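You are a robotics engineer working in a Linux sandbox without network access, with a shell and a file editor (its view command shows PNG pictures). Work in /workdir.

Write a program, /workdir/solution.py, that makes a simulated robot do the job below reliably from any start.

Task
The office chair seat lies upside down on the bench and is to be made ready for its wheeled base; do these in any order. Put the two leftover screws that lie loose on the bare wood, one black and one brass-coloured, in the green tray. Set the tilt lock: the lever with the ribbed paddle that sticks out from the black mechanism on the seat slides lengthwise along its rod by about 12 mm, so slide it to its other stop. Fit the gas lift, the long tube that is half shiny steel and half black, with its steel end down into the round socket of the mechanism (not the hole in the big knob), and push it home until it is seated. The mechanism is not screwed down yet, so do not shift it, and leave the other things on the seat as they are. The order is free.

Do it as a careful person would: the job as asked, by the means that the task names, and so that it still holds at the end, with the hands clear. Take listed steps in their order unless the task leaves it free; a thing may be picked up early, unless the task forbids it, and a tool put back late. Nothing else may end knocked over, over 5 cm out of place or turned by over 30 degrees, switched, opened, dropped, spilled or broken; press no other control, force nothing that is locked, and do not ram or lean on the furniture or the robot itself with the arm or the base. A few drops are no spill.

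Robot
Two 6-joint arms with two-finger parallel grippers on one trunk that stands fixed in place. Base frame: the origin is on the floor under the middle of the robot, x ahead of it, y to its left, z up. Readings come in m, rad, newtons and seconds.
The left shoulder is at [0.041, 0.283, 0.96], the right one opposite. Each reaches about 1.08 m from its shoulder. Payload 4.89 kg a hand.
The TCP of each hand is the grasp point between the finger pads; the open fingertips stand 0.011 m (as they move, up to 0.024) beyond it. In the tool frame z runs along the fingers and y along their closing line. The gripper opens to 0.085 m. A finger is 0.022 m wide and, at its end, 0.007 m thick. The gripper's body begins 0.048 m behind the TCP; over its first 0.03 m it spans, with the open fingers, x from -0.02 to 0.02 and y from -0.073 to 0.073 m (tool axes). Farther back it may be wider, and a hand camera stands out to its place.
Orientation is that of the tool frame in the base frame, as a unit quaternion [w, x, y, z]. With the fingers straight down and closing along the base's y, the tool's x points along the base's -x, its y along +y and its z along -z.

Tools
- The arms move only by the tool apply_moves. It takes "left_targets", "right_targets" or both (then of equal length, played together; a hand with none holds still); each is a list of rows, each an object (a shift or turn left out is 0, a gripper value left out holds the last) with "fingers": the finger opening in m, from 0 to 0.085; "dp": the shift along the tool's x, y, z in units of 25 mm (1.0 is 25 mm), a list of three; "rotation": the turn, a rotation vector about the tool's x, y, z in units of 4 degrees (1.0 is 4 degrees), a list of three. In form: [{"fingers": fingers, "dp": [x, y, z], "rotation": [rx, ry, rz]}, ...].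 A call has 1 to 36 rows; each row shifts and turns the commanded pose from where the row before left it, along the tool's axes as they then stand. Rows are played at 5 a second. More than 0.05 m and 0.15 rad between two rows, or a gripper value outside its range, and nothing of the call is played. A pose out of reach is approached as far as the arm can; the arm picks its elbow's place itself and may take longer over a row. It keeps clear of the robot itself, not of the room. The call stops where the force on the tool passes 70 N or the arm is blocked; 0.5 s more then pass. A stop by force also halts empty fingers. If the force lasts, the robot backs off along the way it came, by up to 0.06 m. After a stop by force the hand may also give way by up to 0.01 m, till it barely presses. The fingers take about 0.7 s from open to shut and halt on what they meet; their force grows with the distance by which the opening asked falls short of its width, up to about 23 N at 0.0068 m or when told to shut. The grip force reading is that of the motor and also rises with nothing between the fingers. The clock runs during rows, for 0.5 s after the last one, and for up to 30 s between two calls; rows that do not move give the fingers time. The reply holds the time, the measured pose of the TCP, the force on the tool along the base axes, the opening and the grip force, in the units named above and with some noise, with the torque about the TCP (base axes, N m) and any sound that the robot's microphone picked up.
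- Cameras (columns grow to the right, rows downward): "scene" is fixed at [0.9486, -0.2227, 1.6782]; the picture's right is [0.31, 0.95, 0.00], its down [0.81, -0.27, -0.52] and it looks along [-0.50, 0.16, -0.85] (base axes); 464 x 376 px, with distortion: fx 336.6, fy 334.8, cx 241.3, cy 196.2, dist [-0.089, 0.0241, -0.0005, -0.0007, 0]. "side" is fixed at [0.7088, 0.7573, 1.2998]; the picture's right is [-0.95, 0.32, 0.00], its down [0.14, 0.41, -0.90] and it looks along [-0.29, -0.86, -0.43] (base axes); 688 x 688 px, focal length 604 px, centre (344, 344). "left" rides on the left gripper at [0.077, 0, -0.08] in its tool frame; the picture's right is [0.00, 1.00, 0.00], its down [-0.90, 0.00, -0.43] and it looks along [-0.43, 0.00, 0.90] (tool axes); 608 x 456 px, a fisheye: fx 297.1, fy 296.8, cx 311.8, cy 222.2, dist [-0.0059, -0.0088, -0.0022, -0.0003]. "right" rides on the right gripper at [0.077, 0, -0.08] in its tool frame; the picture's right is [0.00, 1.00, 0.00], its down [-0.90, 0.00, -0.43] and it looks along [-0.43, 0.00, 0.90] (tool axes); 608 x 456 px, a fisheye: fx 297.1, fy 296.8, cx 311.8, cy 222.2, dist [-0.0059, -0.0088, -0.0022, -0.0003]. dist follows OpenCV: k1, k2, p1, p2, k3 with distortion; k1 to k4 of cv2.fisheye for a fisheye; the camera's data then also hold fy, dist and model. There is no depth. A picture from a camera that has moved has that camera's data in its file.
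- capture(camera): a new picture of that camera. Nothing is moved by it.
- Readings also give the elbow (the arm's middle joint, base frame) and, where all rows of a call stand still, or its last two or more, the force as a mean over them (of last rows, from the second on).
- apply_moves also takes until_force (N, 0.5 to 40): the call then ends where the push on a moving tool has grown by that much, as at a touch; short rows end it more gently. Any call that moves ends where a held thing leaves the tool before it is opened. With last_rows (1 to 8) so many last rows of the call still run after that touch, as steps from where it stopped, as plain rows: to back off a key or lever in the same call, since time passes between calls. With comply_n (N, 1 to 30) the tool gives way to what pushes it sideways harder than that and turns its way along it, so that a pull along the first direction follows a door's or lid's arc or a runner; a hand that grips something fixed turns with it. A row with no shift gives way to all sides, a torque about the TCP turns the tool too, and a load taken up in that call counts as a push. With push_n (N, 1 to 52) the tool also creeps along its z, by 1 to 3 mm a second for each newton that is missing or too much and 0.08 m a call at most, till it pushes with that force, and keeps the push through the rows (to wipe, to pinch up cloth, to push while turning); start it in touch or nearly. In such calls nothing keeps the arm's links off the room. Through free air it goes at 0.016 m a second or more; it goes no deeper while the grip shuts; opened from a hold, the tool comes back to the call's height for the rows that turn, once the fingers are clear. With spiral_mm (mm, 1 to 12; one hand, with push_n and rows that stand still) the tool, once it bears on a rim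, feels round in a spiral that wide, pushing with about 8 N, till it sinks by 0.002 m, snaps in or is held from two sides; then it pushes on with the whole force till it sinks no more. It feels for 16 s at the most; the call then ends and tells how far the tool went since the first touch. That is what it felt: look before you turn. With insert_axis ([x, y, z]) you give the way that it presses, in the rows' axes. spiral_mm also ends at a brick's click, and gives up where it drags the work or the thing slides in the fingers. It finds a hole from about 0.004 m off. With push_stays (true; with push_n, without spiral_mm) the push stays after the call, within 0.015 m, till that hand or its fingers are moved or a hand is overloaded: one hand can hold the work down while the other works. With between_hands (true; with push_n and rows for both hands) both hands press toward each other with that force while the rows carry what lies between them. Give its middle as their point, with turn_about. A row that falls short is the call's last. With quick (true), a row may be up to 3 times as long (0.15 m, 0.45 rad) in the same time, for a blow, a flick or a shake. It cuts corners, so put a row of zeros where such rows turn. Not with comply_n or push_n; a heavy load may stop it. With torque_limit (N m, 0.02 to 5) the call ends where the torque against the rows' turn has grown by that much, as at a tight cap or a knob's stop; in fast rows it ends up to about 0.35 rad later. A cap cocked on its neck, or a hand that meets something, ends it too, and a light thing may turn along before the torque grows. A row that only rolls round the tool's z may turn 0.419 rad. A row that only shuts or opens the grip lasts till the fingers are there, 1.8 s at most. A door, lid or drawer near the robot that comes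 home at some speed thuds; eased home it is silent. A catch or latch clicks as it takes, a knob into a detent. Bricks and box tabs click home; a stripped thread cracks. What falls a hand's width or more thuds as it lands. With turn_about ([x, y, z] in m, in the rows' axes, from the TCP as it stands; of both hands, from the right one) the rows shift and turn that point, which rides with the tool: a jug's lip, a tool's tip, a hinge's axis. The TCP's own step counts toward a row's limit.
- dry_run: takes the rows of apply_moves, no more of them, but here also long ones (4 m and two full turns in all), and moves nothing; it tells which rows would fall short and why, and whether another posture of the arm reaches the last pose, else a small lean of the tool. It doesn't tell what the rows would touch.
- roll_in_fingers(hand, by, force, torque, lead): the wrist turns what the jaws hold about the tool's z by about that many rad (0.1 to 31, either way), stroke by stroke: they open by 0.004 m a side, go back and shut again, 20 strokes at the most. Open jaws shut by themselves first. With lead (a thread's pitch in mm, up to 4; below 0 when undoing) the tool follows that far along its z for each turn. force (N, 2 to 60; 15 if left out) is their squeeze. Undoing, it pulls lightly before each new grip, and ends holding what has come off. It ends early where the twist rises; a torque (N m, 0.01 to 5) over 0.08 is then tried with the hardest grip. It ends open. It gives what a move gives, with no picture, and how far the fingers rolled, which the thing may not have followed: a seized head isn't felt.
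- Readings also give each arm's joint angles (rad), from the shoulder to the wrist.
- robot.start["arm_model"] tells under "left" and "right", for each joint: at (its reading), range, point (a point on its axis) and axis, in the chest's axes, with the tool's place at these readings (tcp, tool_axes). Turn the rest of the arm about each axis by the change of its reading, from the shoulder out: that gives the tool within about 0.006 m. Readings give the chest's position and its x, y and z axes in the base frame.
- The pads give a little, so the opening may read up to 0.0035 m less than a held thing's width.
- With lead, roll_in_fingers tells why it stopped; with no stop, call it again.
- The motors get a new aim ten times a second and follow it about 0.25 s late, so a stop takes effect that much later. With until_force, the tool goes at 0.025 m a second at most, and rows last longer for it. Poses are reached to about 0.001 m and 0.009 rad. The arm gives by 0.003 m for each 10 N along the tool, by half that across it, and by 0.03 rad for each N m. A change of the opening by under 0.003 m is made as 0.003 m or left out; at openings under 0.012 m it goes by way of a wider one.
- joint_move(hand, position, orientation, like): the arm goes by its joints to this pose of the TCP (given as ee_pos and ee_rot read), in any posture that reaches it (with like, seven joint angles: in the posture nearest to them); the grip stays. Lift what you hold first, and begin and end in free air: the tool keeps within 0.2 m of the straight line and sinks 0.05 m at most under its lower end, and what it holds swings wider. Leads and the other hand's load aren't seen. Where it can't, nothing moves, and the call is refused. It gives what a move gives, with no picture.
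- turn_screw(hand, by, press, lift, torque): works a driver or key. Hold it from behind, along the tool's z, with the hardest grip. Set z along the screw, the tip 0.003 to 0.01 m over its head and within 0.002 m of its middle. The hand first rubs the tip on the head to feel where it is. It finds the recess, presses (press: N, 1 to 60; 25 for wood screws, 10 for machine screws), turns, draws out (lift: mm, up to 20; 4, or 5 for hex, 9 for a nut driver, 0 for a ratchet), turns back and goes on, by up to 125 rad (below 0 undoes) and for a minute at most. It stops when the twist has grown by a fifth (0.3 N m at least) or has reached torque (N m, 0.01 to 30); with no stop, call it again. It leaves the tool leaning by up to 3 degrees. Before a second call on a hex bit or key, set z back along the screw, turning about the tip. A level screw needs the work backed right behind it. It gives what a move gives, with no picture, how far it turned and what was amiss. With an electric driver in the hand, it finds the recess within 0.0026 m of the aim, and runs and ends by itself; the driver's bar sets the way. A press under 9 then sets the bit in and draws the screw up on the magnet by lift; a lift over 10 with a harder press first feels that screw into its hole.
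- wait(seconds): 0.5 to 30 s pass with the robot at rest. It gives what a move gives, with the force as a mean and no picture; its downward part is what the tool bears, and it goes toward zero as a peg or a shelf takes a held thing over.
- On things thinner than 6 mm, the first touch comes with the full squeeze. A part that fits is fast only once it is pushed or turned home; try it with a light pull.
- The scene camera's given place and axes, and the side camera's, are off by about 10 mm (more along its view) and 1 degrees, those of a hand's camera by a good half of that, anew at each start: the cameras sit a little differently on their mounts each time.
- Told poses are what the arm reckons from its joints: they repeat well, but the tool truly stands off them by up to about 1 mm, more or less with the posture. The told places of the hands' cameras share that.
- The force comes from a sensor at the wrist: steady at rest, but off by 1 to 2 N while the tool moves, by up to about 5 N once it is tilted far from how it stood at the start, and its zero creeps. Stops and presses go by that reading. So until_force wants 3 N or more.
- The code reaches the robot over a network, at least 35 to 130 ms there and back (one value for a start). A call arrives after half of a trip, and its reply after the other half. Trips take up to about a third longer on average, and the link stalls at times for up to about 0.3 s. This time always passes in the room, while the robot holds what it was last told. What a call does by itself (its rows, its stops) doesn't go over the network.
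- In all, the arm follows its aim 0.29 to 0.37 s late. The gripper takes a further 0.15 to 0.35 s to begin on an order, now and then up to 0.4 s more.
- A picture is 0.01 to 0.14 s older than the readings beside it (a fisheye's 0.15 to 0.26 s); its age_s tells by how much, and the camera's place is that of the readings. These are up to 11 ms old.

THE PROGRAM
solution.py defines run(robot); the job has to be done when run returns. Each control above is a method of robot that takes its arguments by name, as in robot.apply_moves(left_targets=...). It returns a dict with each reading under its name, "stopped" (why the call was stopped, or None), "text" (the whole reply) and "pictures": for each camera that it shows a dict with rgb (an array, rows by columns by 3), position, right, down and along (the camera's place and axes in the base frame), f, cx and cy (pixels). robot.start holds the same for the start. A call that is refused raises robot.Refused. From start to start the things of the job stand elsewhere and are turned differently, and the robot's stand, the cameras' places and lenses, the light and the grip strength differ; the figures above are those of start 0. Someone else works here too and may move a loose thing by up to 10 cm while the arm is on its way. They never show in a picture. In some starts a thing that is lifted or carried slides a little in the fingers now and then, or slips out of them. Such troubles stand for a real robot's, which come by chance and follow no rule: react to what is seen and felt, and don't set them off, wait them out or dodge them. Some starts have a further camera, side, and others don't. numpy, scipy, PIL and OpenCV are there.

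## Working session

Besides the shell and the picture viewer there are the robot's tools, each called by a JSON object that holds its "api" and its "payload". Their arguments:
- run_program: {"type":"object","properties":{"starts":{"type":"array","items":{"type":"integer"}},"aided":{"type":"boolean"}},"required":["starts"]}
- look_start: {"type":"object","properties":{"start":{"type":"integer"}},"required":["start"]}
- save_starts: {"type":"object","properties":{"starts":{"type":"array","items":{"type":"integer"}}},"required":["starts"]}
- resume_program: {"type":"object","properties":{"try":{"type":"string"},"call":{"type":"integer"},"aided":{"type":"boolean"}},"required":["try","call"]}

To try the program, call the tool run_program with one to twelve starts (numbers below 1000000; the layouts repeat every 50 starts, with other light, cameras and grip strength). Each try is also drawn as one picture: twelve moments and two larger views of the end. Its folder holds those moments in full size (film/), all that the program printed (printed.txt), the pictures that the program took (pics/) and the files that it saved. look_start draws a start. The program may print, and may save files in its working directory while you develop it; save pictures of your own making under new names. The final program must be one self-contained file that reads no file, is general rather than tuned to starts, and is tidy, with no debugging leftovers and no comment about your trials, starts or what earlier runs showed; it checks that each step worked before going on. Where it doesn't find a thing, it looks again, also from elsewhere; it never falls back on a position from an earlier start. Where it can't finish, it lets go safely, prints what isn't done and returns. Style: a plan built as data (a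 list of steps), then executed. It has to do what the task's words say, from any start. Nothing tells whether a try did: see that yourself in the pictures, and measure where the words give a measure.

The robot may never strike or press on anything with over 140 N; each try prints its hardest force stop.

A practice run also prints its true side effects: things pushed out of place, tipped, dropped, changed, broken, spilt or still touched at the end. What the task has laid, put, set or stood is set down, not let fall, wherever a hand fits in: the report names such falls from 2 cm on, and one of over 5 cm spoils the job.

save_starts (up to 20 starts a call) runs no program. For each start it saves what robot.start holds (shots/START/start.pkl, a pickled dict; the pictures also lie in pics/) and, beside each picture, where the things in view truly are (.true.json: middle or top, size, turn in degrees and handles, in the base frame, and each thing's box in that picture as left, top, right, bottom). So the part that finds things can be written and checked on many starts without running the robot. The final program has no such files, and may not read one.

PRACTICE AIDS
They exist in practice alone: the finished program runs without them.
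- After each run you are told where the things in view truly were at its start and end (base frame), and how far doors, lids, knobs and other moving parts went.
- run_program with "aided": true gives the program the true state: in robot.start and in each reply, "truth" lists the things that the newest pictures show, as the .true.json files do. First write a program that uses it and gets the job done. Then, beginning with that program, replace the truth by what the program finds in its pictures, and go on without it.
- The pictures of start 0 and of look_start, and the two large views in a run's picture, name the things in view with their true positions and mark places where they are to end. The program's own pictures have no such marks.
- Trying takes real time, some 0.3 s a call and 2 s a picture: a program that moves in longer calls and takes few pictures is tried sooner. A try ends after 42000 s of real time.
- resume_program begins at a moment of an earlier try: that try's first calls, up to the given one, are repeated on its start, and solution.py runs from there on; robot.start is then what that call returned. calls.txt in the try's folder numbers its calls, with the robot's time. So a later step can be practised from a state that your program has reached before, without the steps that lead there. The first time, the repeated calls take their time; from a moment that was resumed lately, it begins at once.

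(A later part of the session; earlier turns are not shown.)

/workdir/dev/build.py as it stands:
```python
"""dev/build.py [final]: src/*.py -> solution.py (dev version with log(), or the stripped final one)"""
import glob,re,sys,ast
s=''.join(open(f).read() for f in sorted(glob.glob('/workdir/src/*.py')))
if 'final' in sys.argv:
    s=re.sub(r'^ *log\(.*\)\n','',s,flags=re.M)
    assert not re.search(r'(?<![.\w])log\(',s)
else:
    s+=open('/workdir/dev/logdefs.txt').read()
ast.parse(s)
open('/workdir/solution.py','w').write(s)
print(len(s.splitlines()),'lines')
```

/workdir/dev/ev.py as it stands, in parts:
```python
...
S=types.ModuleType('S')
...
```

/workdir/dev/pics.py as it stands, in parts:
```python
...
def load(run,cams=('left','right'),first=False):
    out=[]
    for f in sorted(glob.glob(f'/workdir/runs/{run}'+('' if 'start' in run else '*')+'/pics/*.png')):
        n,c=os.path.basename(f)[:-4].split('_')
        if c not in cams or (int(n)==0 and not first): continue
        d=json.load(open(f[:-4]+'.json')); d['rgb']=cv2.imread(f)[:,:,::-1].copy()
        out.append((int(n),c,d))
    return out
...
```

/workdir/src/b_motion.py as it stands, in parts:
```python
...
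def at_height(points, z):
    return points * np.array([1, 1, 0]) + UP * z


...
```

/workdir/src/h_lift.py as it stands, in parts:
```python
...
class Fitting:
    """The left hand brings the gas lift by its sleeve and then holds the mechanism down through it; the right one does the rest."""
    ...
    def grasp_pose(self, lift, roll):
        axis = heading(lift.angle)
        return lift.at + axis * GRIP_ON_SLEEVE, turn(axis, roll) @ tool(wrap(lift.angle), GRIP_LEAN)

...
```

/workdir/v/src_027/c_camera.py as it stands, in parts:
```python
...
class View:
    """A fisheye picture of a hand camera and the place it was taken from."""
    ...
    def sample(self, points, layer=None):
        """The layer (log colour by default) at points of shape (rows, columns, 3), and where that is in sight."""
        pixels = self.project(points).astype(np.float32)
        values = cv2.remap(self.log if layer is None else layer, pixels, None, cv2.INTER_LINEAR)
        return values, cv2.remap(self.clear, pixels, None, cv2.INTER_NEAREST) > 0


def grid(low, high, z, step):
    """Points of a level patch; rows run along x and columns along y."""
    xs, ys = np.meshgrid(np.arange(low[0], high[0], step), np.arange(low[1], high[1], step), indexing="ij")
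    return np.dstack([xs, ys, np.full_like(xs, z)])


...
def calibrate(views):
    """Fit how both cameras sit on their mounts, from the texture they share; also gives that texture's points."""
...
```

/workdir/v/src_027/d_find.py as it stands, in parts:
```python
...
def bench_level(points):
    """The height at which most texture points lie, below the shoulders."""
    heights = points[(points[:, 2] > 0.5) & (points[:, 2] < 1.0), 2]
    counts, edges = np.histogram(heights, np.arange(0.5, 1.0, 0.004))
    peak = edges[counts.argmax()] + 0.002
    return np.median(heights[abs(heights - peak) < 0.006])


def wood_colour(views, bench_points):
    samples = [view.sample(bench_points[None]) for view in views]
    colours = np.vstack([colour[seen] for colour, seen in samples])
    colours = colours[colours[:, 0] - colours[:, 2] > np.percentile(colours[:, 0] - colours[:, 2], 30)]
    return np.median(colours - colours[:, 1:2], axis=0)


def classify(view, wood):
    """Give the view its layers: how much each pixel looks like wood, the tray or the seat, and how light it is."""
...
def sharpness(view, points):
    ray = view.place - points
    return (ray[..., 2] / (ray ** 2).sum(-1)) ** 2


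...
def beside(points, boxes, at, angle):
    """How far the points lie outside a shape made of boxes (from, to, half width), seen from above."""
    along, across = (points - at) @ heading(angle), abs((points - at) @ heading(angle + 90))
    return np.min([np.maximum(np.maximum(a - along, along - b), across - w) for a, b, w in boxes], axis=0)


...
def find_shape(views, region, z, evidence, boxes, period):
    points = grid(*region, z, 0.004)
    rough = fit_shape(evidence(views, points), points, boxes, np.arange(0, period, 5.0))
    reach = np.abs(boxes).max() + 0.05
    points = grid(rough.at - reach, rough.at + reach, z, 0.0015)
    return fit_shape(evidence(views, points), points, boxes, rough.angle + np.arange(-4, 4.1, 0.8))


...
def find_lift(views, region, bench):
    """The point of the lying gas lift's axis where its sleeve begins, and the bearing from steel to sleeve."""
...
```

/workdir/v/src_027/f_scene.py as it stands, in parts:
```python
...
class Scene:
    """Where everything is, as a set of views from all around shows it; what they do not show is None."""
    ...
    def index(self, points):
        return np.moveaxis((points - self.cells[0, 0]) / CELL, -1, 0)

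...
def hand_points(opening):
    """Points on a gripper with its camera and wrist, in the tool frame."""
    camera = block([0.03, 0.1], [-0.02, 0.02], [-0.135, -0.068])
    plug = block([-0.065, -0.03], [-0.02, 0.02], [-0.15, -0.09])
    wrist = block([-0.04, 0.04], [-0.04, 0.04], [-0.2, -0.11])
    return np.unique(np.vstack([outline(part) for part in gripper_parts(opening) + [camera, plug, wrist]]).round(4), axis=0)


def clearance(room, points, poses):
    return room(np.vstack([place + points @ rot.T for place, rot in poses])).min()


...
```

{"api": "run_program", "payload": {"starts": [103,157,224]}}

```text
start 103: the program ran to its end; ended at 514 s after 259 calls; force stops 0; side effects: none; picture: runs/034_start103/film.png
truly, at the start (base frame, m): extra long blackened cross-head screw middle [0.515, -0.085, 0.754], turned -90.0 degrees; green parts tray middle [0.396, -0.143, 0.762], turned 91.0 degrees; brass-coloured cross-head screw middle [0.61, 0.169, 0.764], turned 20.0 degrees; tilt housing middle [0.882, -0.103, 0.856], turned to -0.0 degrees (shut 0.0, open 14.0); scrap of clear wrapping film middle [0.666, -0.275, 0.83], its own corners [[0.646, -0.238, 0.825], [0.636, -0.307, 0.825], [0.685, -0.309, 0.825], [0.694, -0.251, 0.825]], 87% lying open; cross-head screw middle [0.715, -0.315, 0.815], turned -90.0 degrees; black screwdriver middle [0.743, -0.22, 0.838], turned -147.0 degrees; gas lift middle [0.585, 0.216, 0.775], turned 90.0 degrees; gas lift release pin middle [0.436, 0.216, 0.775], slid to -0.0 (shut 0.0, open 0.007); height lever middle [0.924, -0.315, 0.87], turned to -0.0 degrees (shut 0.0, open 25.0); tilt tension knob middle [0.84, -0.097, 0.911], turned to 360.0 degrees (shut 0.0, open 1080.0);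 gas lift sleeve middle [0.729, 0.216, 0.775], turned to 0.0 degrees (shut 0.0, open 360.0); washer middle [0.769, -0.099, 0.826], turned -90.0 degrees; cross-head screw middle [0.765, -0.087, 0.829], turned -78.0 degrees; cross-head screw middle [0.754, -0.081, 0.829], turned -62.0 degrees; cross-head screw middle [0.808, 0.09, 0.815], turned -90.0 degrees
truly, at the end (base frame, m): extra long blackened cross-head screw middle [0.395, -0.123, 0.758], turned -93.0 degrees; green parts tray middle [0.396, -0.143, 0.762], turned 91.0 degrees; brass-coloured cross-head screw middle [0.395, -0.159, 0.759], turned 14.0 degrees; tilt housing middle [0.882, -0.103, 0.856], turned to -0.0 degrees (shut 0.0, open 14.0); cross-head screw middle [0.613, 0.55, 0.758], turned -82.0 degrees; cross-head screw middle [0.624, 0.524, 0.758], turned 174.0 degrees; red screw tray middle [0.63, 0.56, 0.762], turned -90.0 degrees; cross-head screw middle [0.651, 0.527, 0.758], turned -54.0 degrees; scrap of clear wrapping film middle [0.666, -0.275, 0.83], its own corners [[0.646, -0.238, 0.825], [0.636, -0.307, 0.825], [0.686, -0.31, 0.825], [0.694, -0.251, 0.825]], 86% lying open; cross-head screw middle [0.715, -0.315, 0.815], turned -90.0 degrees; driver bit middle [0.74, 0.562, 0.77], turned to 0.0 degrees (shut 0.0, open 360.0)
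truly, parts that move: tilt housing turns from 0 (shut) to 14 (open) degrees: -0 at the start, -0 to -0 on the way, -0 at the end; gas lift release pin slides from 0 (shut) to 7 (open) mm: -0 at the start, -0 to -0 on the way, -0 at the end; height lever turns from 0 (shut) to 25 (open) degrees: -0 at the start, -0 to -0 on the way, -0 at the end; tilt tension knob turns from 0 (shut) to 1080 (open) degrees: 360 at the start, 360 to 360 on the way, 360 at the end; gas lift sleeve turns from 0 (shut) to 360 (open) degrees: 0 at the start, 0 to 0 on the way, -0 at the end; sliding end of the gas lift slides from 0 (shut) to 85 (open) mm: 0.5 at the start, 0.5 to 0.5 on the way, 0.5 at the end; front right plate thread slides from 0 (shut) to 0 (open) mm: -0 at the start, -0 to -0 on the way, -0 at the end; left front armrest thread slides from 0 (shut) to 0 (open) mm: -0 at the start, -0 to -0 on the way, -0 at the end
put the black screw in the tray: the black screw is no longer where it was
stand the gas lift in the socket: the gas lift is no longer where it was
stand the gas lift in the socket: the left hand did not get to [0.791 0.217 0.999] (stopped in row 8 (left hand): the held thing left the tool; the commanded pose is now the measured one)
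stand the gas lift in the socket: something is in the way to the gas lift
stand the gas lift in the socket: something is in the way to the gas lift
stand the gas lift in the socket: something is in the way to the gas lift
stand the gas lift in the socket: something is in the way to the gas lift
stand the gas lift in the socket: something is in the way to the gas lift
not done: stand the gas lift in the socket; push the gas lift home; slide the tilt lock; let go of the gas lift

start 157: the program ran to its end; ended at 368 s after 192 calls; force stops 0; side effects: none; picture: runs/034_start157/film.png
truly, at the start (base frame, m): extra long blackened cross-head screw middle [0.415, -0.035, 0.754], turned -90.0 degrees; green parts tray middle [0.319, -0.203, 0.762], turned -74.0 degrees; brass-coloured cross-head screw middle [0.382, 0.048, 0.764], turned -109.0 degrees; tilt housing middle [0.782, -0.053, 0.856], turned to -0.0 degrees (shut 0.0, open 14.0); left front armrest thread middle [0.575, 0.15, 0.79], slid to -0.0 (shut 0.0, open 0.0); cross-head screw middle [0.708, 0.14, 0.815], turned -90.0 degrees; cross-head screw middle [0.615, -0.265, 0.815], turned -90.0 degrees; gas lift sleeve middle [0.629, 0.266, 0.775], turned to 0.0 degrees (shut 0.0, open 360.0); gas lift middle [0.485, 0.266, 0.775], turned 90.0 degrees; scrap of clear wrapping film middle [0.566, -0.225, 0.83], its own corners [[0.546, -0.188, 0.825], [0.536, -0.256, 0.825], [0.585, -0.259, 0.825], [0.594, -0.2, 0.825]], 87% lying open; cross-head screw middle [0.749, -0.274, 0.815], turned -90.0 degrees; long cross-head screw middle [0.656, -0.008, 0.829], turned -37.0 degrees; height lever middle [0.824, -0.265, 0.87], turned to -0.0 degrees (shut 0.0, open 25.0); cross-head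 screw middle [0.759, 0.063, 0.829], turned 62.0 degrees; cross-head screw middle [0.654, -0.031, 0.829], turned -62.0 degrees; cross-head screw middle [0.754, 0.042, 0.829], turned 18.0 degrees
truly, at the end (base frame, m): extra long blackened cross-head screw middle [0.314, -0.183, 0.758], turned -93.0 degrees; green parts tray middle [0.319, -0.203, 0.762], turned -74.0 degrees; brass-coloured cross-head screw middle [0.331, -0.221, 0.759], turned -76.0 degrees; tilt lock slide of the height lever middle [0.843, 0.002, 0.861], slid to 0.012 (shut 0.0, open 0.012); tilt housing middle [0.782, -0.053, 0.856], turned to -0.0 degrees (shut 0.0, open 14.0); cross-head screw middle [0.523, 0.575, 0.758], turned 174.0 degrees; cross-head screw middle [0.513, 0.6, 0.758], turned -82.0 degrees; cross-head screw middle [0.551, 0.577, 0.758], turned -54.0 degrees; cross-head screw middle [0.518, 0.624, 0.758], turned -126.0 degrees; red screw tray middle [0.53, 0.61, 0.762], turned -90.0 degrees; cross-head screw middle [0.542, 0.619, 0.758], turned 140.0 degrees; cross-head screw middle [0.513, 0.642, 0.758], turned -114.0 degrees; driver bit middle [0.64, 0.613, 0.77], turned to 0.0 degrees (shut 0.0, open 360.0); screw-in key middle [0.64, 0.682, 0.791], slid to -0.0 (shut 0.0, open 0.003); screw-out key middle [0.64, 0.708, 0.791], slid to -0.0 (shut 0.0, open 0.003); cross-head screw middle [0.615, -0.265, 0.815], turned -90.0 degrees
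truly, parts that move: tilt housing turns from 0 (shut) to 14 (open) degrees: -0 at the start, -0 to -0 on the way, -0 at the end; left front armrest thread slides from 0 (shut) to 0 (open) mm: -0 at the start, -0 to -0 on the way, -0 at the end; gas lift sleeve turns from 0 (shut) to 360 (open) degrees: 0 at the start, 0 to 0.1 on the way, 0.1 at the end; height lever turns from 0 (shut) to 25 (open) degrees: -0 at the start, -0 to -0 on the way, -0 at the end; tilt tension knob turns from 0 (shut) to 1080 (open) degrees: 360 at the start, 360 to 360 on the way, 360 at the end; right rear armrest thread slides from 0 (shut) to 0 (open) mm: -0 at the start, -0 to -0 on the way, -0 at the end; rear right plate thread slides from 0 (shut) to 0 (open) mm: -0 at the start, -0 to -0 on the way, -0 at the end; tilt lock slide of the height lever slides from 0 (shut) to 12 (open) mm: 0 at the start, 0 to 12 on the way, 12 at the end
put the black screw in the tray: the black screw is no longer where it was
stand the gas lift in the socket: the gas lift is no longer where it was
all done

start 224: the program ran to its end; ended at 362 s after 191 calls; force stops 0; side effects: none; picture: runs/034_start224/film.png
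truly, at the start (base frame, m): extra long blackened cross-head screw middle [0.515, 0.015, 0.754], turned -90.0 degrees; green parts tray middle [0.41, 0.005, 0.762], turned 107.0 degrees; brass-coloured cross-head screw middle [0.543, 0.08, 0.764], turned -178.0 degrees; tilt housing middle [0.882, -0.003, 0.856], turned to -0.0 degrees (shut 0.0, open 14.0); scrap of clear wrapping film middle [0.666, -0.175, 0.83], its own corners [[0.646, -0.138, 0.825], [0.636, -0.207, 0.825], [0.685, -0.209, 0.825], [0.694, -0.151, 0.825]], 87% lying open; gas lift middle [0.585, 0.316, 0.775], turned 90.0 degrees; cross-head screw middle [0.715, -0.215, 0.815], turned -90.0 degrees; black screwdriver middle [0.743, -0.12, 0.838], turned -147.0 degrees; gas lift sleeve middle [0.729, 0.316, 0.775], turned to 0.0 degrees (shut 0.0, open 360.0); cross-head screw middle [0.808, 0.19, 0.815], turned -90.0 degrees; long cross-head screw middle [0.756, 0.042, 0.829], turned -37.0 degrees; sliding end of the gas lift middle [0.78, 0.316, 0.775], slid to 0.0005 (shut 0.0, open 0.085); cross-head screw middle [0.754, 0.019, 0.829], turned -62.0 degrees; cross-head screw middle [0.765, 0.013, 0.829], turned -78.0 degrees; tilt tension knob middle [0.84, 0.003, 0.911], turned to 360.0 degrees (shut 0.0, open 1080.0)
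truly, at the end (base frame, m): extra long blackened cross-head screw middle [0.404, 0.023, 0.758], turned -78.0 degrees; green parts tray middle [0.41, 0.005, 0.762], turned 107.0 degrees; brass-coloured cross-head screw middle [0.41, -0.014, 0.758], turned -114.0 degrees; tilt lock slide of the height lever middle [0.943, 0.051, 0.861], slid to 0.012 (shut 0.0, open 0.012); tilt housing middle [0.882, -0.003, 0.856], turned to -0.0 degrees (shut 0.0, open 14.0)
truly, parts that move: tilt housing turns from 0 (shut) to 14 (open) degrees: -0 at the start, -0 to -0 on the way, -0 at the end; gas lift sleeve turns from 0 (shut) to 360 (open) degrees: 0 at the start, 0 to 0.4 on the way, 0.3 at the end; sliding end of the gas lift slides from 0 (shut) to 85 (open) mm: 0.5 at the start, 0.4 to 1 on the way, 1 at the end; tilt tension knob turns from 0 (shut) to 1080 (open) degrees: 360 at the start, 360 to 360 on the way, 360 at the end; height lever turns from 0 (shut) to 25 (open) degrees: -0 at the start, -0 to -0 on the way, -0 at the end; right bench drawer slides from 0 (shut) to 330 (open) mm: 0 at the start, 0 to 0 on the way, 0 at the end; gas lift release pin slides from 0 (shut) to 7 (open) mm: -0 at the start, -0 to -0 on the way, -0 at the end; left front armrest thread slides from 0 (shut) to 0 (open) mm: -0 at the start, -0 to -0 on the way, -0 at the end
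put the black screw in the tray: the black screw is no longer where it was
stand the gas lift in the socket: the gas lift is no longer where it was
all done
```

```bash
cd /workdir && python3 dev/build.py && sed -n '/stand the gas/,$p' runs/034_start103/log.txt | cut -c1-330; ls runs/034_start103/pics | wc -l; ls runs/034_start103/pics | grep png | tail -n 20 | tr '\n' ' '
```

```text
1303 lines
== stand the gas lift in the socket
lift close ([0.642 0.2155 0.7748] -8.882e-16 0.5666) [29.5 -39.5 0] ([0.7056 0.2482 0.8609] [0.7435 0.2321 0.9339] [0.7555 0.2273 0.9827] [0.7625 0.2571 0.9998])
TROUBLE Trouble the gas lift is no longer where it was
== stand the gas lift in the socket
scene 0.7487 ([0.398 -0.142 0.7737] 90.8 0.8731) ([0.642 0.215 0.7737] 0.8 0.7636) ([0.919 -0.104 0.8767] -4 0.9897) {black:None brass:None}
lift close ([0.641 0.2155 0.7737] -8.882e-16 0.6206) [-1 0.5 0] ([0.7348 0.2082 0.8598] [0.7725 0.1921 0.9328] [0.7842 0.1873 0.9816] [0.791 0.2171 0.9987])
held 0.0005 0.5251
heard: thud
stopped: stopped in row 8 (left hand): the held thing left the tool; the commanded pose is now the measured one 233.8 [0.7416 0.2052 0.8728] [0.4487 -0.5204 1.08] 0 0.0853
TROUBLE Trouble the left hand did not get to [0.791 0.217 0.999] (stopped in row 8 (left hand): the held thing left the tool; the commanded pose is now the measured one)
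== stand the gas lift in the socket
scene 0.7491 ([0.398 -0.1435 0.7741] 90.8 0.8603) ([0.688 0.1629 0.7741] 1.6 0.5656) ([0.919 -0.1055 0.8771] -4 0.9936) {black:None brass:None}
lift close ([0.6875 0.1635 0.7741] 0.8 0.4649) [-0.5 0.507 0] ([0.7698 0.1569 0.8602] [0.7964 0.1407 0.9332] [0.7969 0.1357 0.982] [0.7923 0.1659 0.9991])
stopped: stopped in row 11 (left hand): the force on the tool changed by as much as was asked; the commanded pose now lies on the row's line, as far along as the tool got 291 [0.7103 0.1636 0.8318] [0.4508 -0.5195 1.081] 0.0751 0.0853
TROUBLE Trouble something is in the way to the gas lift
== stand the gas lift in the socket
scene 0.7497 ([0.398 -0.1435 0.7747] 90.8 0.8597) ([0.6885 0.163 0.7747] 0.8 0.5769) ([0.9205 -0.1055 0.8777] -4 0.9942) {black:None brass:None}
lift close ([0.688 0.1635 0.7747] 0.8 0.4621) [-0.5 0.507 0] ([0.7702 0.156 0.8608] [0.7968 0.1397 0.9338] [0.7975 0.1349 0.9826] [0.7932 0.1644 0.9997])
stopped: stopped in row 11 (left hand): the force on the tool changed by as much as was asked; the commanded pose now lies on the row's line, as far along as the tool got 344.1 [0.7112 0.1632 0.8318] [0.449 -0.5196 1.08] 0.0751 0.0853
TROUBLE Trouble something is in the way to the gas lift
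== stand the gas lift in the socket
scene 0.7491 ([0.398 -0.1435 0.7741] 90.8 0.8717) ([0.6885 0.1645 0.7741] 1.6 0.5524) ([0.9205 -0.1055 0.8771] -5 0.9921) {black:None brass:None}
lift close ([0.6875 0.1635 0.7741] 0.8 0.4665) [-1 -1 0] ([0.7719 0.1663 0.8602] [0.8016 0.1611 0.9332] [0.8057 0.15 0.9819] [0.7995 0.1676 0.9991])
stopped: stopped in row 11 (left hand): the force on the tool changed by as much as was asked; the commanded pose now lies on the row's line, as far along as the tool got 398.3 [0.7098 0.1653 0.8316] [0.4489 -0.52 1.081] 0.0751 0.0853
TROUBLE Trouble something is in the way to the gas lift
== stand the gas lift in the socket
scene 0.749 ([0.398 -0.1435 0.774] 90.8 0.8629) ([0.688 0.1629 0.774] 1.6 0.5611) ([0.9205 -0.104 0.877] -3 0.9945) {black:None brass:None}
lift close ([0.688 0.1634 0.774] 0.8 0.4688) [0 0.493 0] ([0.7687 0.1571 0.8601] [0.7945 0.1413 0.9331] [0.7942 0.1364 0.9819] [0.7883 0.1657 0.999])
stopped: stopped in row 10 (left hand): the force on the tool changed by as much as was asked; the commanded pose now lies on the row's line, as far along as the tool got 452.5 [0.7103 0.1636 0.8319] [0.4504 -0.5202 1.082] 0.0751 0.0853
TROUBLE Trouble something is in the way to the gas lift
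== stand the gas lift in the socket
scene 0.7498 ([0.398 -0.1435 0.7748] 90.8 0.8627) ([0.6885 0.1629 0.7748] 1.6 0.5802) ([0.9205 -0.1055 0.8778] -3 0.9927) {black:None brass:None}
lift close ([0.688 0.1634 0.7748] 0.8 0.46) [-0.5 0.507 0] ([0.7691 0.1571 0.8609] [0.7947 0.1413 0.9339] [0.7943 0.1364 0.9827] [0.7882 0.1657 0.9998])
stopped: stopped in row 11 (left hand): the force on the tool changed by as much as was asked; the commanded pose now lies on the row's line, as far along as the tool got 506.4 [0.7109 0.1638 0.8315] [0.4488 -0.5197 1.079] 0.0751 0.0853
TROUBLE Trouble something is in the way to the gas lift
== take the right hand away
== take the left hand away
236
250_left.png 251_right.png 253_left.png 254_right.png 256_left.png 257_right.png 262_left.png 269_left.png 270_right.png 272_left.png 273_right.png 275_left.png 276_right.png 279_left.png 280_right.png 282_left.png 283_right.png 285_left.png 286_right.png 291_left.png 
```

View /workdir/runs/034_start103/film.png

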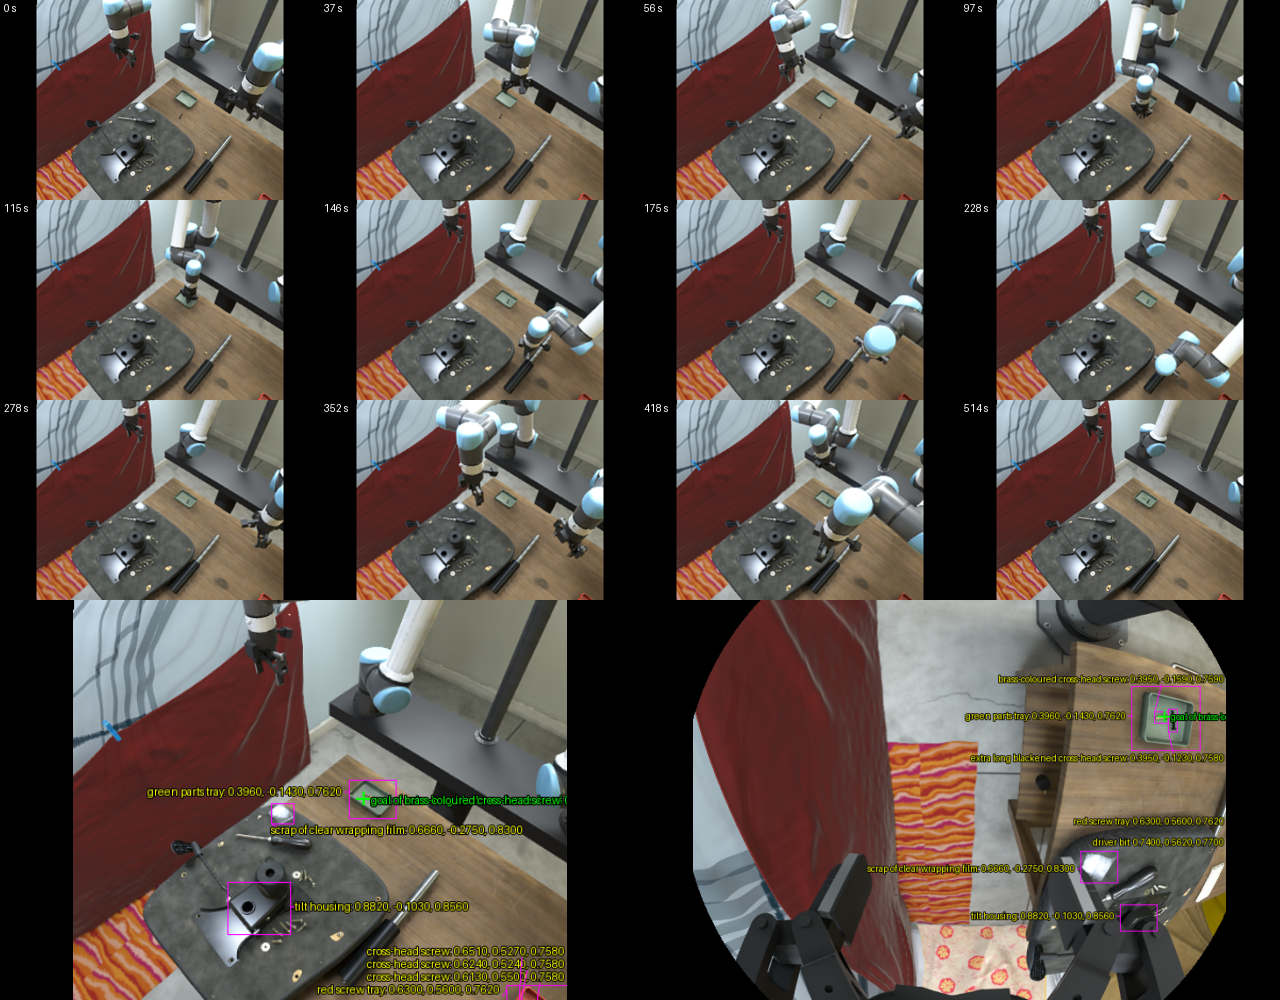

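```bash
cd /workdir && cat dev/ev.py; ls runs/034_start103/pics | grep png | sed -n '55,82p' | tr '\n' ' '; grep -n "233.8\|23[4-9]\.\|24[0-9]\.[0-9] s" runs/034_start103/calls.txt | head -12
```

```text
import sys,time,glob,pickle,os,importlib,types
sys.path.insert(0,'/workdir/dev')
import numpy as np,cv2
from pics import *
np.set_printoptions(precision=4,suppress=True,linewidth=170)
S=types.ModuleType('S')
exec(compile(''.join(open(f).read() for f in sorted(glob.glob('/workdir/src/*.py'))),'sol','exec'),S.__dict__)
RUNS=['022_start1']+[f'023_start{s}' for s in (0,3,8,11,16,28,29)]
def startof(run): return int(run.split('start')[1])
def survey(run,fresh=False):
    P=load(run+'/')[:12] if False else [p for p in load(run) ][:12]
    f=f'/workdir/v/cal_{run}.pkl'
    if fresh or not os.path.exists(f):
        V=[S.View(d,c,0.085,np.zeros(6)) for n,c,d in P]
        pickle.dump(S.calibrate(V),open(f,'wb'))
    m,pts=pickle.load(open(f,'rb'))
    return [S.View(d,c,0.085,m[c]) for n,c,d in P],m,pts
def ready(run):
    V,m,pts=survey(run); b=S.bench_level(pts); bp=pts[abs(pts[:,2]-b)<0.003]
    W={h:S.wood_colour([v for v in V if v.hand==h],bp) for h in S.HANDS}
    for v in V: S.classify(v,W[v.hand])
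    return V,m,b,W
REG=(np.array([0.17,-0.45]),np.array([1.0,0.55]))
def views_of(run,nums,opening=0.085):
    V,m,b,W=ready(run); out=[]
    for n,c,d in load(run):
        if n in nums:
            v=S.View(d,c,opening,m[c]); S.classify(v,W[c]); out.append(v)
    return out
152_right.png 154_left.png 155_right.png 157_left.png 158_right.png 161_left.png 162_right.png 164_left.png 165_right.png 167_left.png 168_right.png 173_left.png 181_left.png 182_right.png 184_left.png 185_right.png 187_left.png 188_right.png 191_left.png 192_right.png 194_left.png 195_right.png 197_left.png 198_right.png 203_left.png 211_left.png 212_right.png 214_left.png 120:120 233.8 s apply_moves
121:121 235.1 s apply_moves
122:122 237.9 s apply_moves
123:123 240.0 s apply_moves
124:124 243.9 s apply_moves
125:125 244.0 s capture
126:126 244.1 s capture
127:127 247.8 s apply_moves
128:128 247.9 s capture
129:129 248.1 s capture
```

```bash
cd /workdir && cat >> dev/ev.py <<'E'
def scene_of(run,first):
    """the survey whose first picture has that number"""
    P=[p for p in load(run) if p[0]>=first]
    V=[S.View(d,c,0.085,np.zeros(6)) for n,c,d in P[:12]]
    m,pts=S.calibrate(V); b=S.bench_level(pts); bp=pts[abs(pts[:,2]-b)<0.003]
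    W={h:S.wood_colour([v for v in V if v.hand==h],bp) for h in S.HANDS}
    for v in V: S.classify(v,W[v.hand])
    return S.Scene(V,b),V
E
cat > /tmp/a.py <<'E'
from ev import *
run='034_start103'
sc,V=scene_of(run,181)
pickle.dump(sc,open('/workdir/v/sc103.pkl','wb')) if False else None
print(sc.lift,sc.mechanism)
room=sc.room('lift'); hand=S.hand_points(0.075)
F=S.Fitting(types.SimpleNamespace(arms=None,scene=sc))
for roll in (0,15,-15,30,-30,45,-45):
    g=F.grasp_pose(sc.lift,roll); pts=g[0]+hand@g[1].T
    print(roll,S.clearance(room,hand,[g]),pts[:,2].min()-sc.bench,g[1][:,2])
pts=S.grid(np.array([0.4,-0.1]),np.array([1.0,0.4]),sc.bench+0.06,0.001)
ims=[]
for z in (0.025,0.06):
    P=S.at_height(pts,sc.bench+z); num=0;den=0
    for v in V:
        c,seen=v.sample(P,v.rgb); w=seen*S.sharpness(v,P); num=num+c*w[...,None]; den=den+w
    im=(num/np.maximum(den,1e-9)[...,None]).astype(np.uint8)
    m=S.ndimage.map_coordinates(sc.seat,sc.index(pts)[:2],order=0)
    im[m^S.ndimage.binary_erosion(m)]=(255,0,0)
    m=S.beside(pts,S.LIFT_SHAPE,sc.lift.at,sc.lift.angle)<0
    im[m^S.ndimage.binary_erosion(m)]=(0,255,0)
    ims.append(im[::-1,::-1])
close=[d['rgb'] for n,c,d in load(run) if n==203][0]
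top=np.hstack(ims); pad=np.zeros((600,608,3),np.uint8); pad[:456]=close
cv2.imwrite('/workdir/v/l103.png',np.hstack([top,pad])[...,::-1])
E
dev/py /tmp/a.py
```

```text
Thing(at=array([0.6885, 0.163 , 0.7747]), angle=np.float64(0.7999999999999989), score=np.float32(0.577904)) Thing(at=array([ 0.919 , -0.1055,  0.8777]), angle=np.float64(-4.0), score=np.float32(0.9935391))
0 -0.0020000000000000005 0.007518266159943443 [-0.342  -0.0048 -0.9397]
15 -0.0020000000000000005 -0.0034035057114844003 [-0.3454  0.2384 -0.9077]
-15 -0.0020000000000000005 -0.0034035057114844003 [-0.3386 -0.248  -0.9077]
30 -0.0020000000000000005 -0.012389625607687083 [-0.3485  0.465  -0.8138]
-30 -0.0020000000000000005 -0.012389625607687083 [-0.3354 -0.4746 -0.8138]
45 -0.0020000000000000005 -0.018827704308003734 [-0.3513  0.6596 -0.6645]
-45 -0.0020000000000000005 -0.018827704308003734 [-0.3327 -0.6692 -0.6645]
```

View /workdir/v/l103.png

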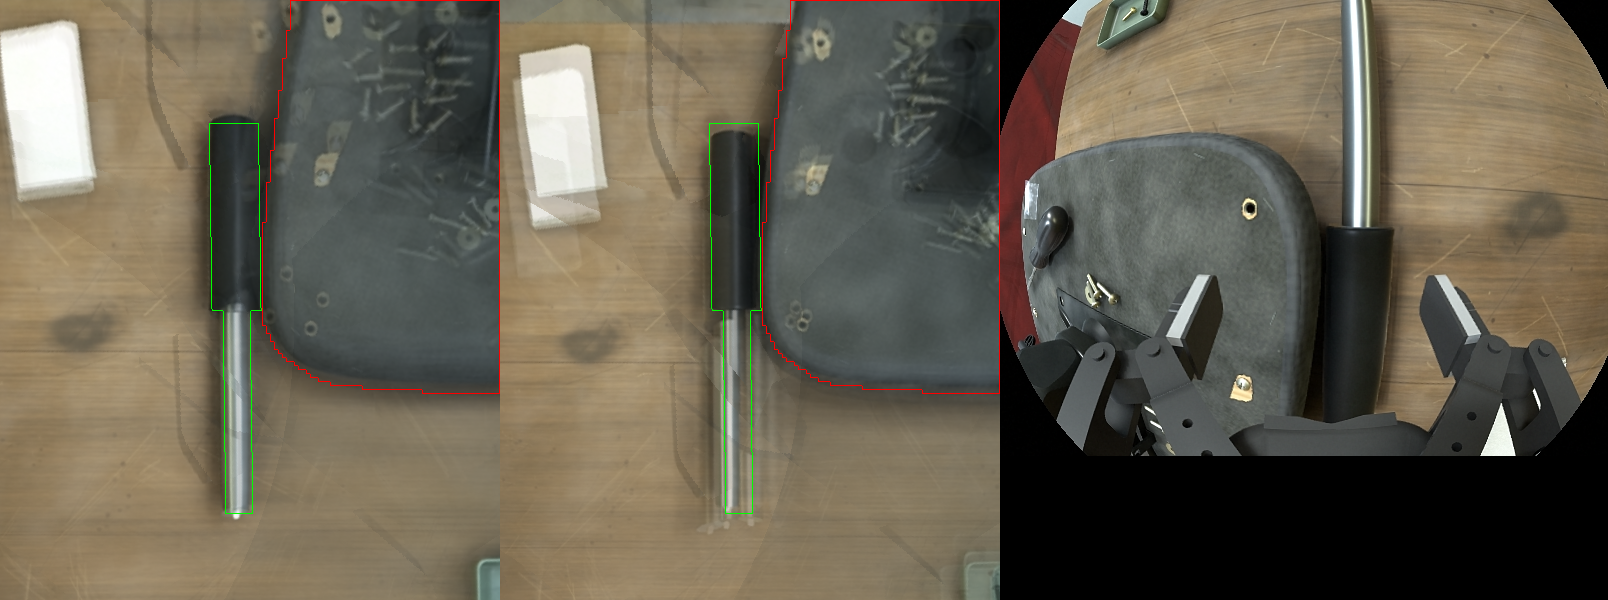

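```bash
cd /workdir && cat > /tmp/b.py <<'E'
from ev import *
from multiprocessing import Pool
def one(job):
    run,first=job
    sc,V=scene_of(run,first)
    raw=S.find_lift(V,S.WORKSPACE,sc.bench)
    out=f'{run} {first} lift {raw.at[:2]} {raw.score:.2f}'
    if sc.lift:
        room=sc.room('lift'); F=S.Fitting(types.SimpleNamespace(arms=None,scene=sc))
        out+=' clr '+' '.join('%.1f'%(1000*S.clearance(room,S.hand_points(o),[F.grasp_pose(sc.lift,0)])) for o in (0.075,0.068))
        keep=S.lift_evidence
        def masked(views,points):
            return np.where(S.beside(points,S.LIFT_SHAPE,sc.lift.at,sc.lift.angle)<0.012,-1,keep(views,points))
        r=S.find_shape(V,S.WORKSPACE,sc.bench+S.SLEEVE_RADIUS,masked,S.LIFT_SHAPE,360)
        out+=f' rival {r.at[:2]} {r.score:.2f}'
    return out
jobs=[(f'032_start{s}',0) for s in (24,25,26,27,28,30,31,32,33,34)]+[('034_start103',181),('034_start157',0),('034_start224',0)]
with Pool(4) as p:
    for o in p.imap(one,jobs): print(o,flush=True)
E
nproc; time dev/py /tmp/b.py; grep -h "^scene" runs/027_start18/log.txt | cut -c1-120
```

```text
2
032_start24 0 lift [0.641 0.315] 0.73 clr 8.2 11.0 rival [0.799  0.4235] 0.31
032_start25 0 lift [0.5915 0.2645] 0.77 clr 9.6 12.5 rival [ 0.586  -0.0425] 0.32
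032_start26 0 lift [0.641  0.2645] 0.75 clr 9.6 12.5 rival [ 0.635 -0.045] 0.31
032_start27 0 lift [0.5905 0.2645] 0.76 clr 9.7 12.5 rival [ 0.5845 -0.0285] 0.32
032_start28 0 lift [0.6405 0.215 ] 0.77 clr 4.7 7.1 rival [0.791  0.3325] 0.32
032_start30 0 lift [0.641  0.2645] 0.76 clr 7.4 9.1 rival [ 0.635  -0.0685] 0.31
032_start31 0 lift [0.54   0.2645] 0.80 clr 7.0 8.7 rival [0.684  0.4015] 0.32
032_start32 0 lift [0.5405 0.2645] 0.79 clr 9.6 12.5 rival [0.687  0.4045] 0.32
032_start33 0 lift [0.6395 0.215 ] 0.78 clr 8.0 10.8 rival [0.7885 0.3325] 0.33
032_start34 0 lift [0.64   0.2645] 0.77 clr 6.2 8.6 rival [ 0.635  -0.0665] 0.31
034_start103 181 lift [0.6885 0.163 ] 0.58 clr -2.0 -2.0 rival [1.0245 0.3015] 0.46
034_start157 0 lift [0.5405 0.2645] 0.76 clr 9.6 12.5 rival [0.6925 0.376 ] 0.32
034_start224 0 lift [0.641 0.315] 0.72 clr 8.1 11.0 rival [ 0.635  -0.0165] 0.31
scene 0.751 ([0.3255 -0.0235 0.776] 140.8 0.8215) ([0.5905 0.2645 0.776] 0.8 0.7603) ([0.8695 -0.0545 0.879] -5 0.9914) 
scene 0.7511 ([0.326 -0.0235 0.7761] 140 0.7886) ([0.5825 0.322 0.7761] 2.6 0.7492) ([0.8695 -0.0545 0.8791] -4 0.9952) 
scene 0.7515 ([0.327 -0.022 0.7765] 140.8 0.798) None ([0.8695 -0.053 0.8795] -5 0.9925) {black:None brass:None}
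scene 0.7507 ([0.3255 -0.0235 0.7757] 140.8 0.7948) None ([0.8695 -0.0545 0.8787] -5 0.9932) {black:None brass:None}
scene 0.7511 ([0.3245 -0.0235 0.7761] 140 0.7865) None ([0.8695 -0.053 0.8791] -3 0.9902) {black:None brass:None}
scene 0.751 ([0.327 -0.022 0.776] 140.8 0.7976) None ([0.8695 -0.053 0.879] -4 0.9938) {black:None brass:None}
scene 0.7511 ([0.326 -0.0235 0.7761] 140.8 0.796) None ([0.8695 -0.053 0.8791] -4 0.9908) {black:None brass:None}
real	1m24.402s
user	2m36.729s
sys	0m5.036s
```

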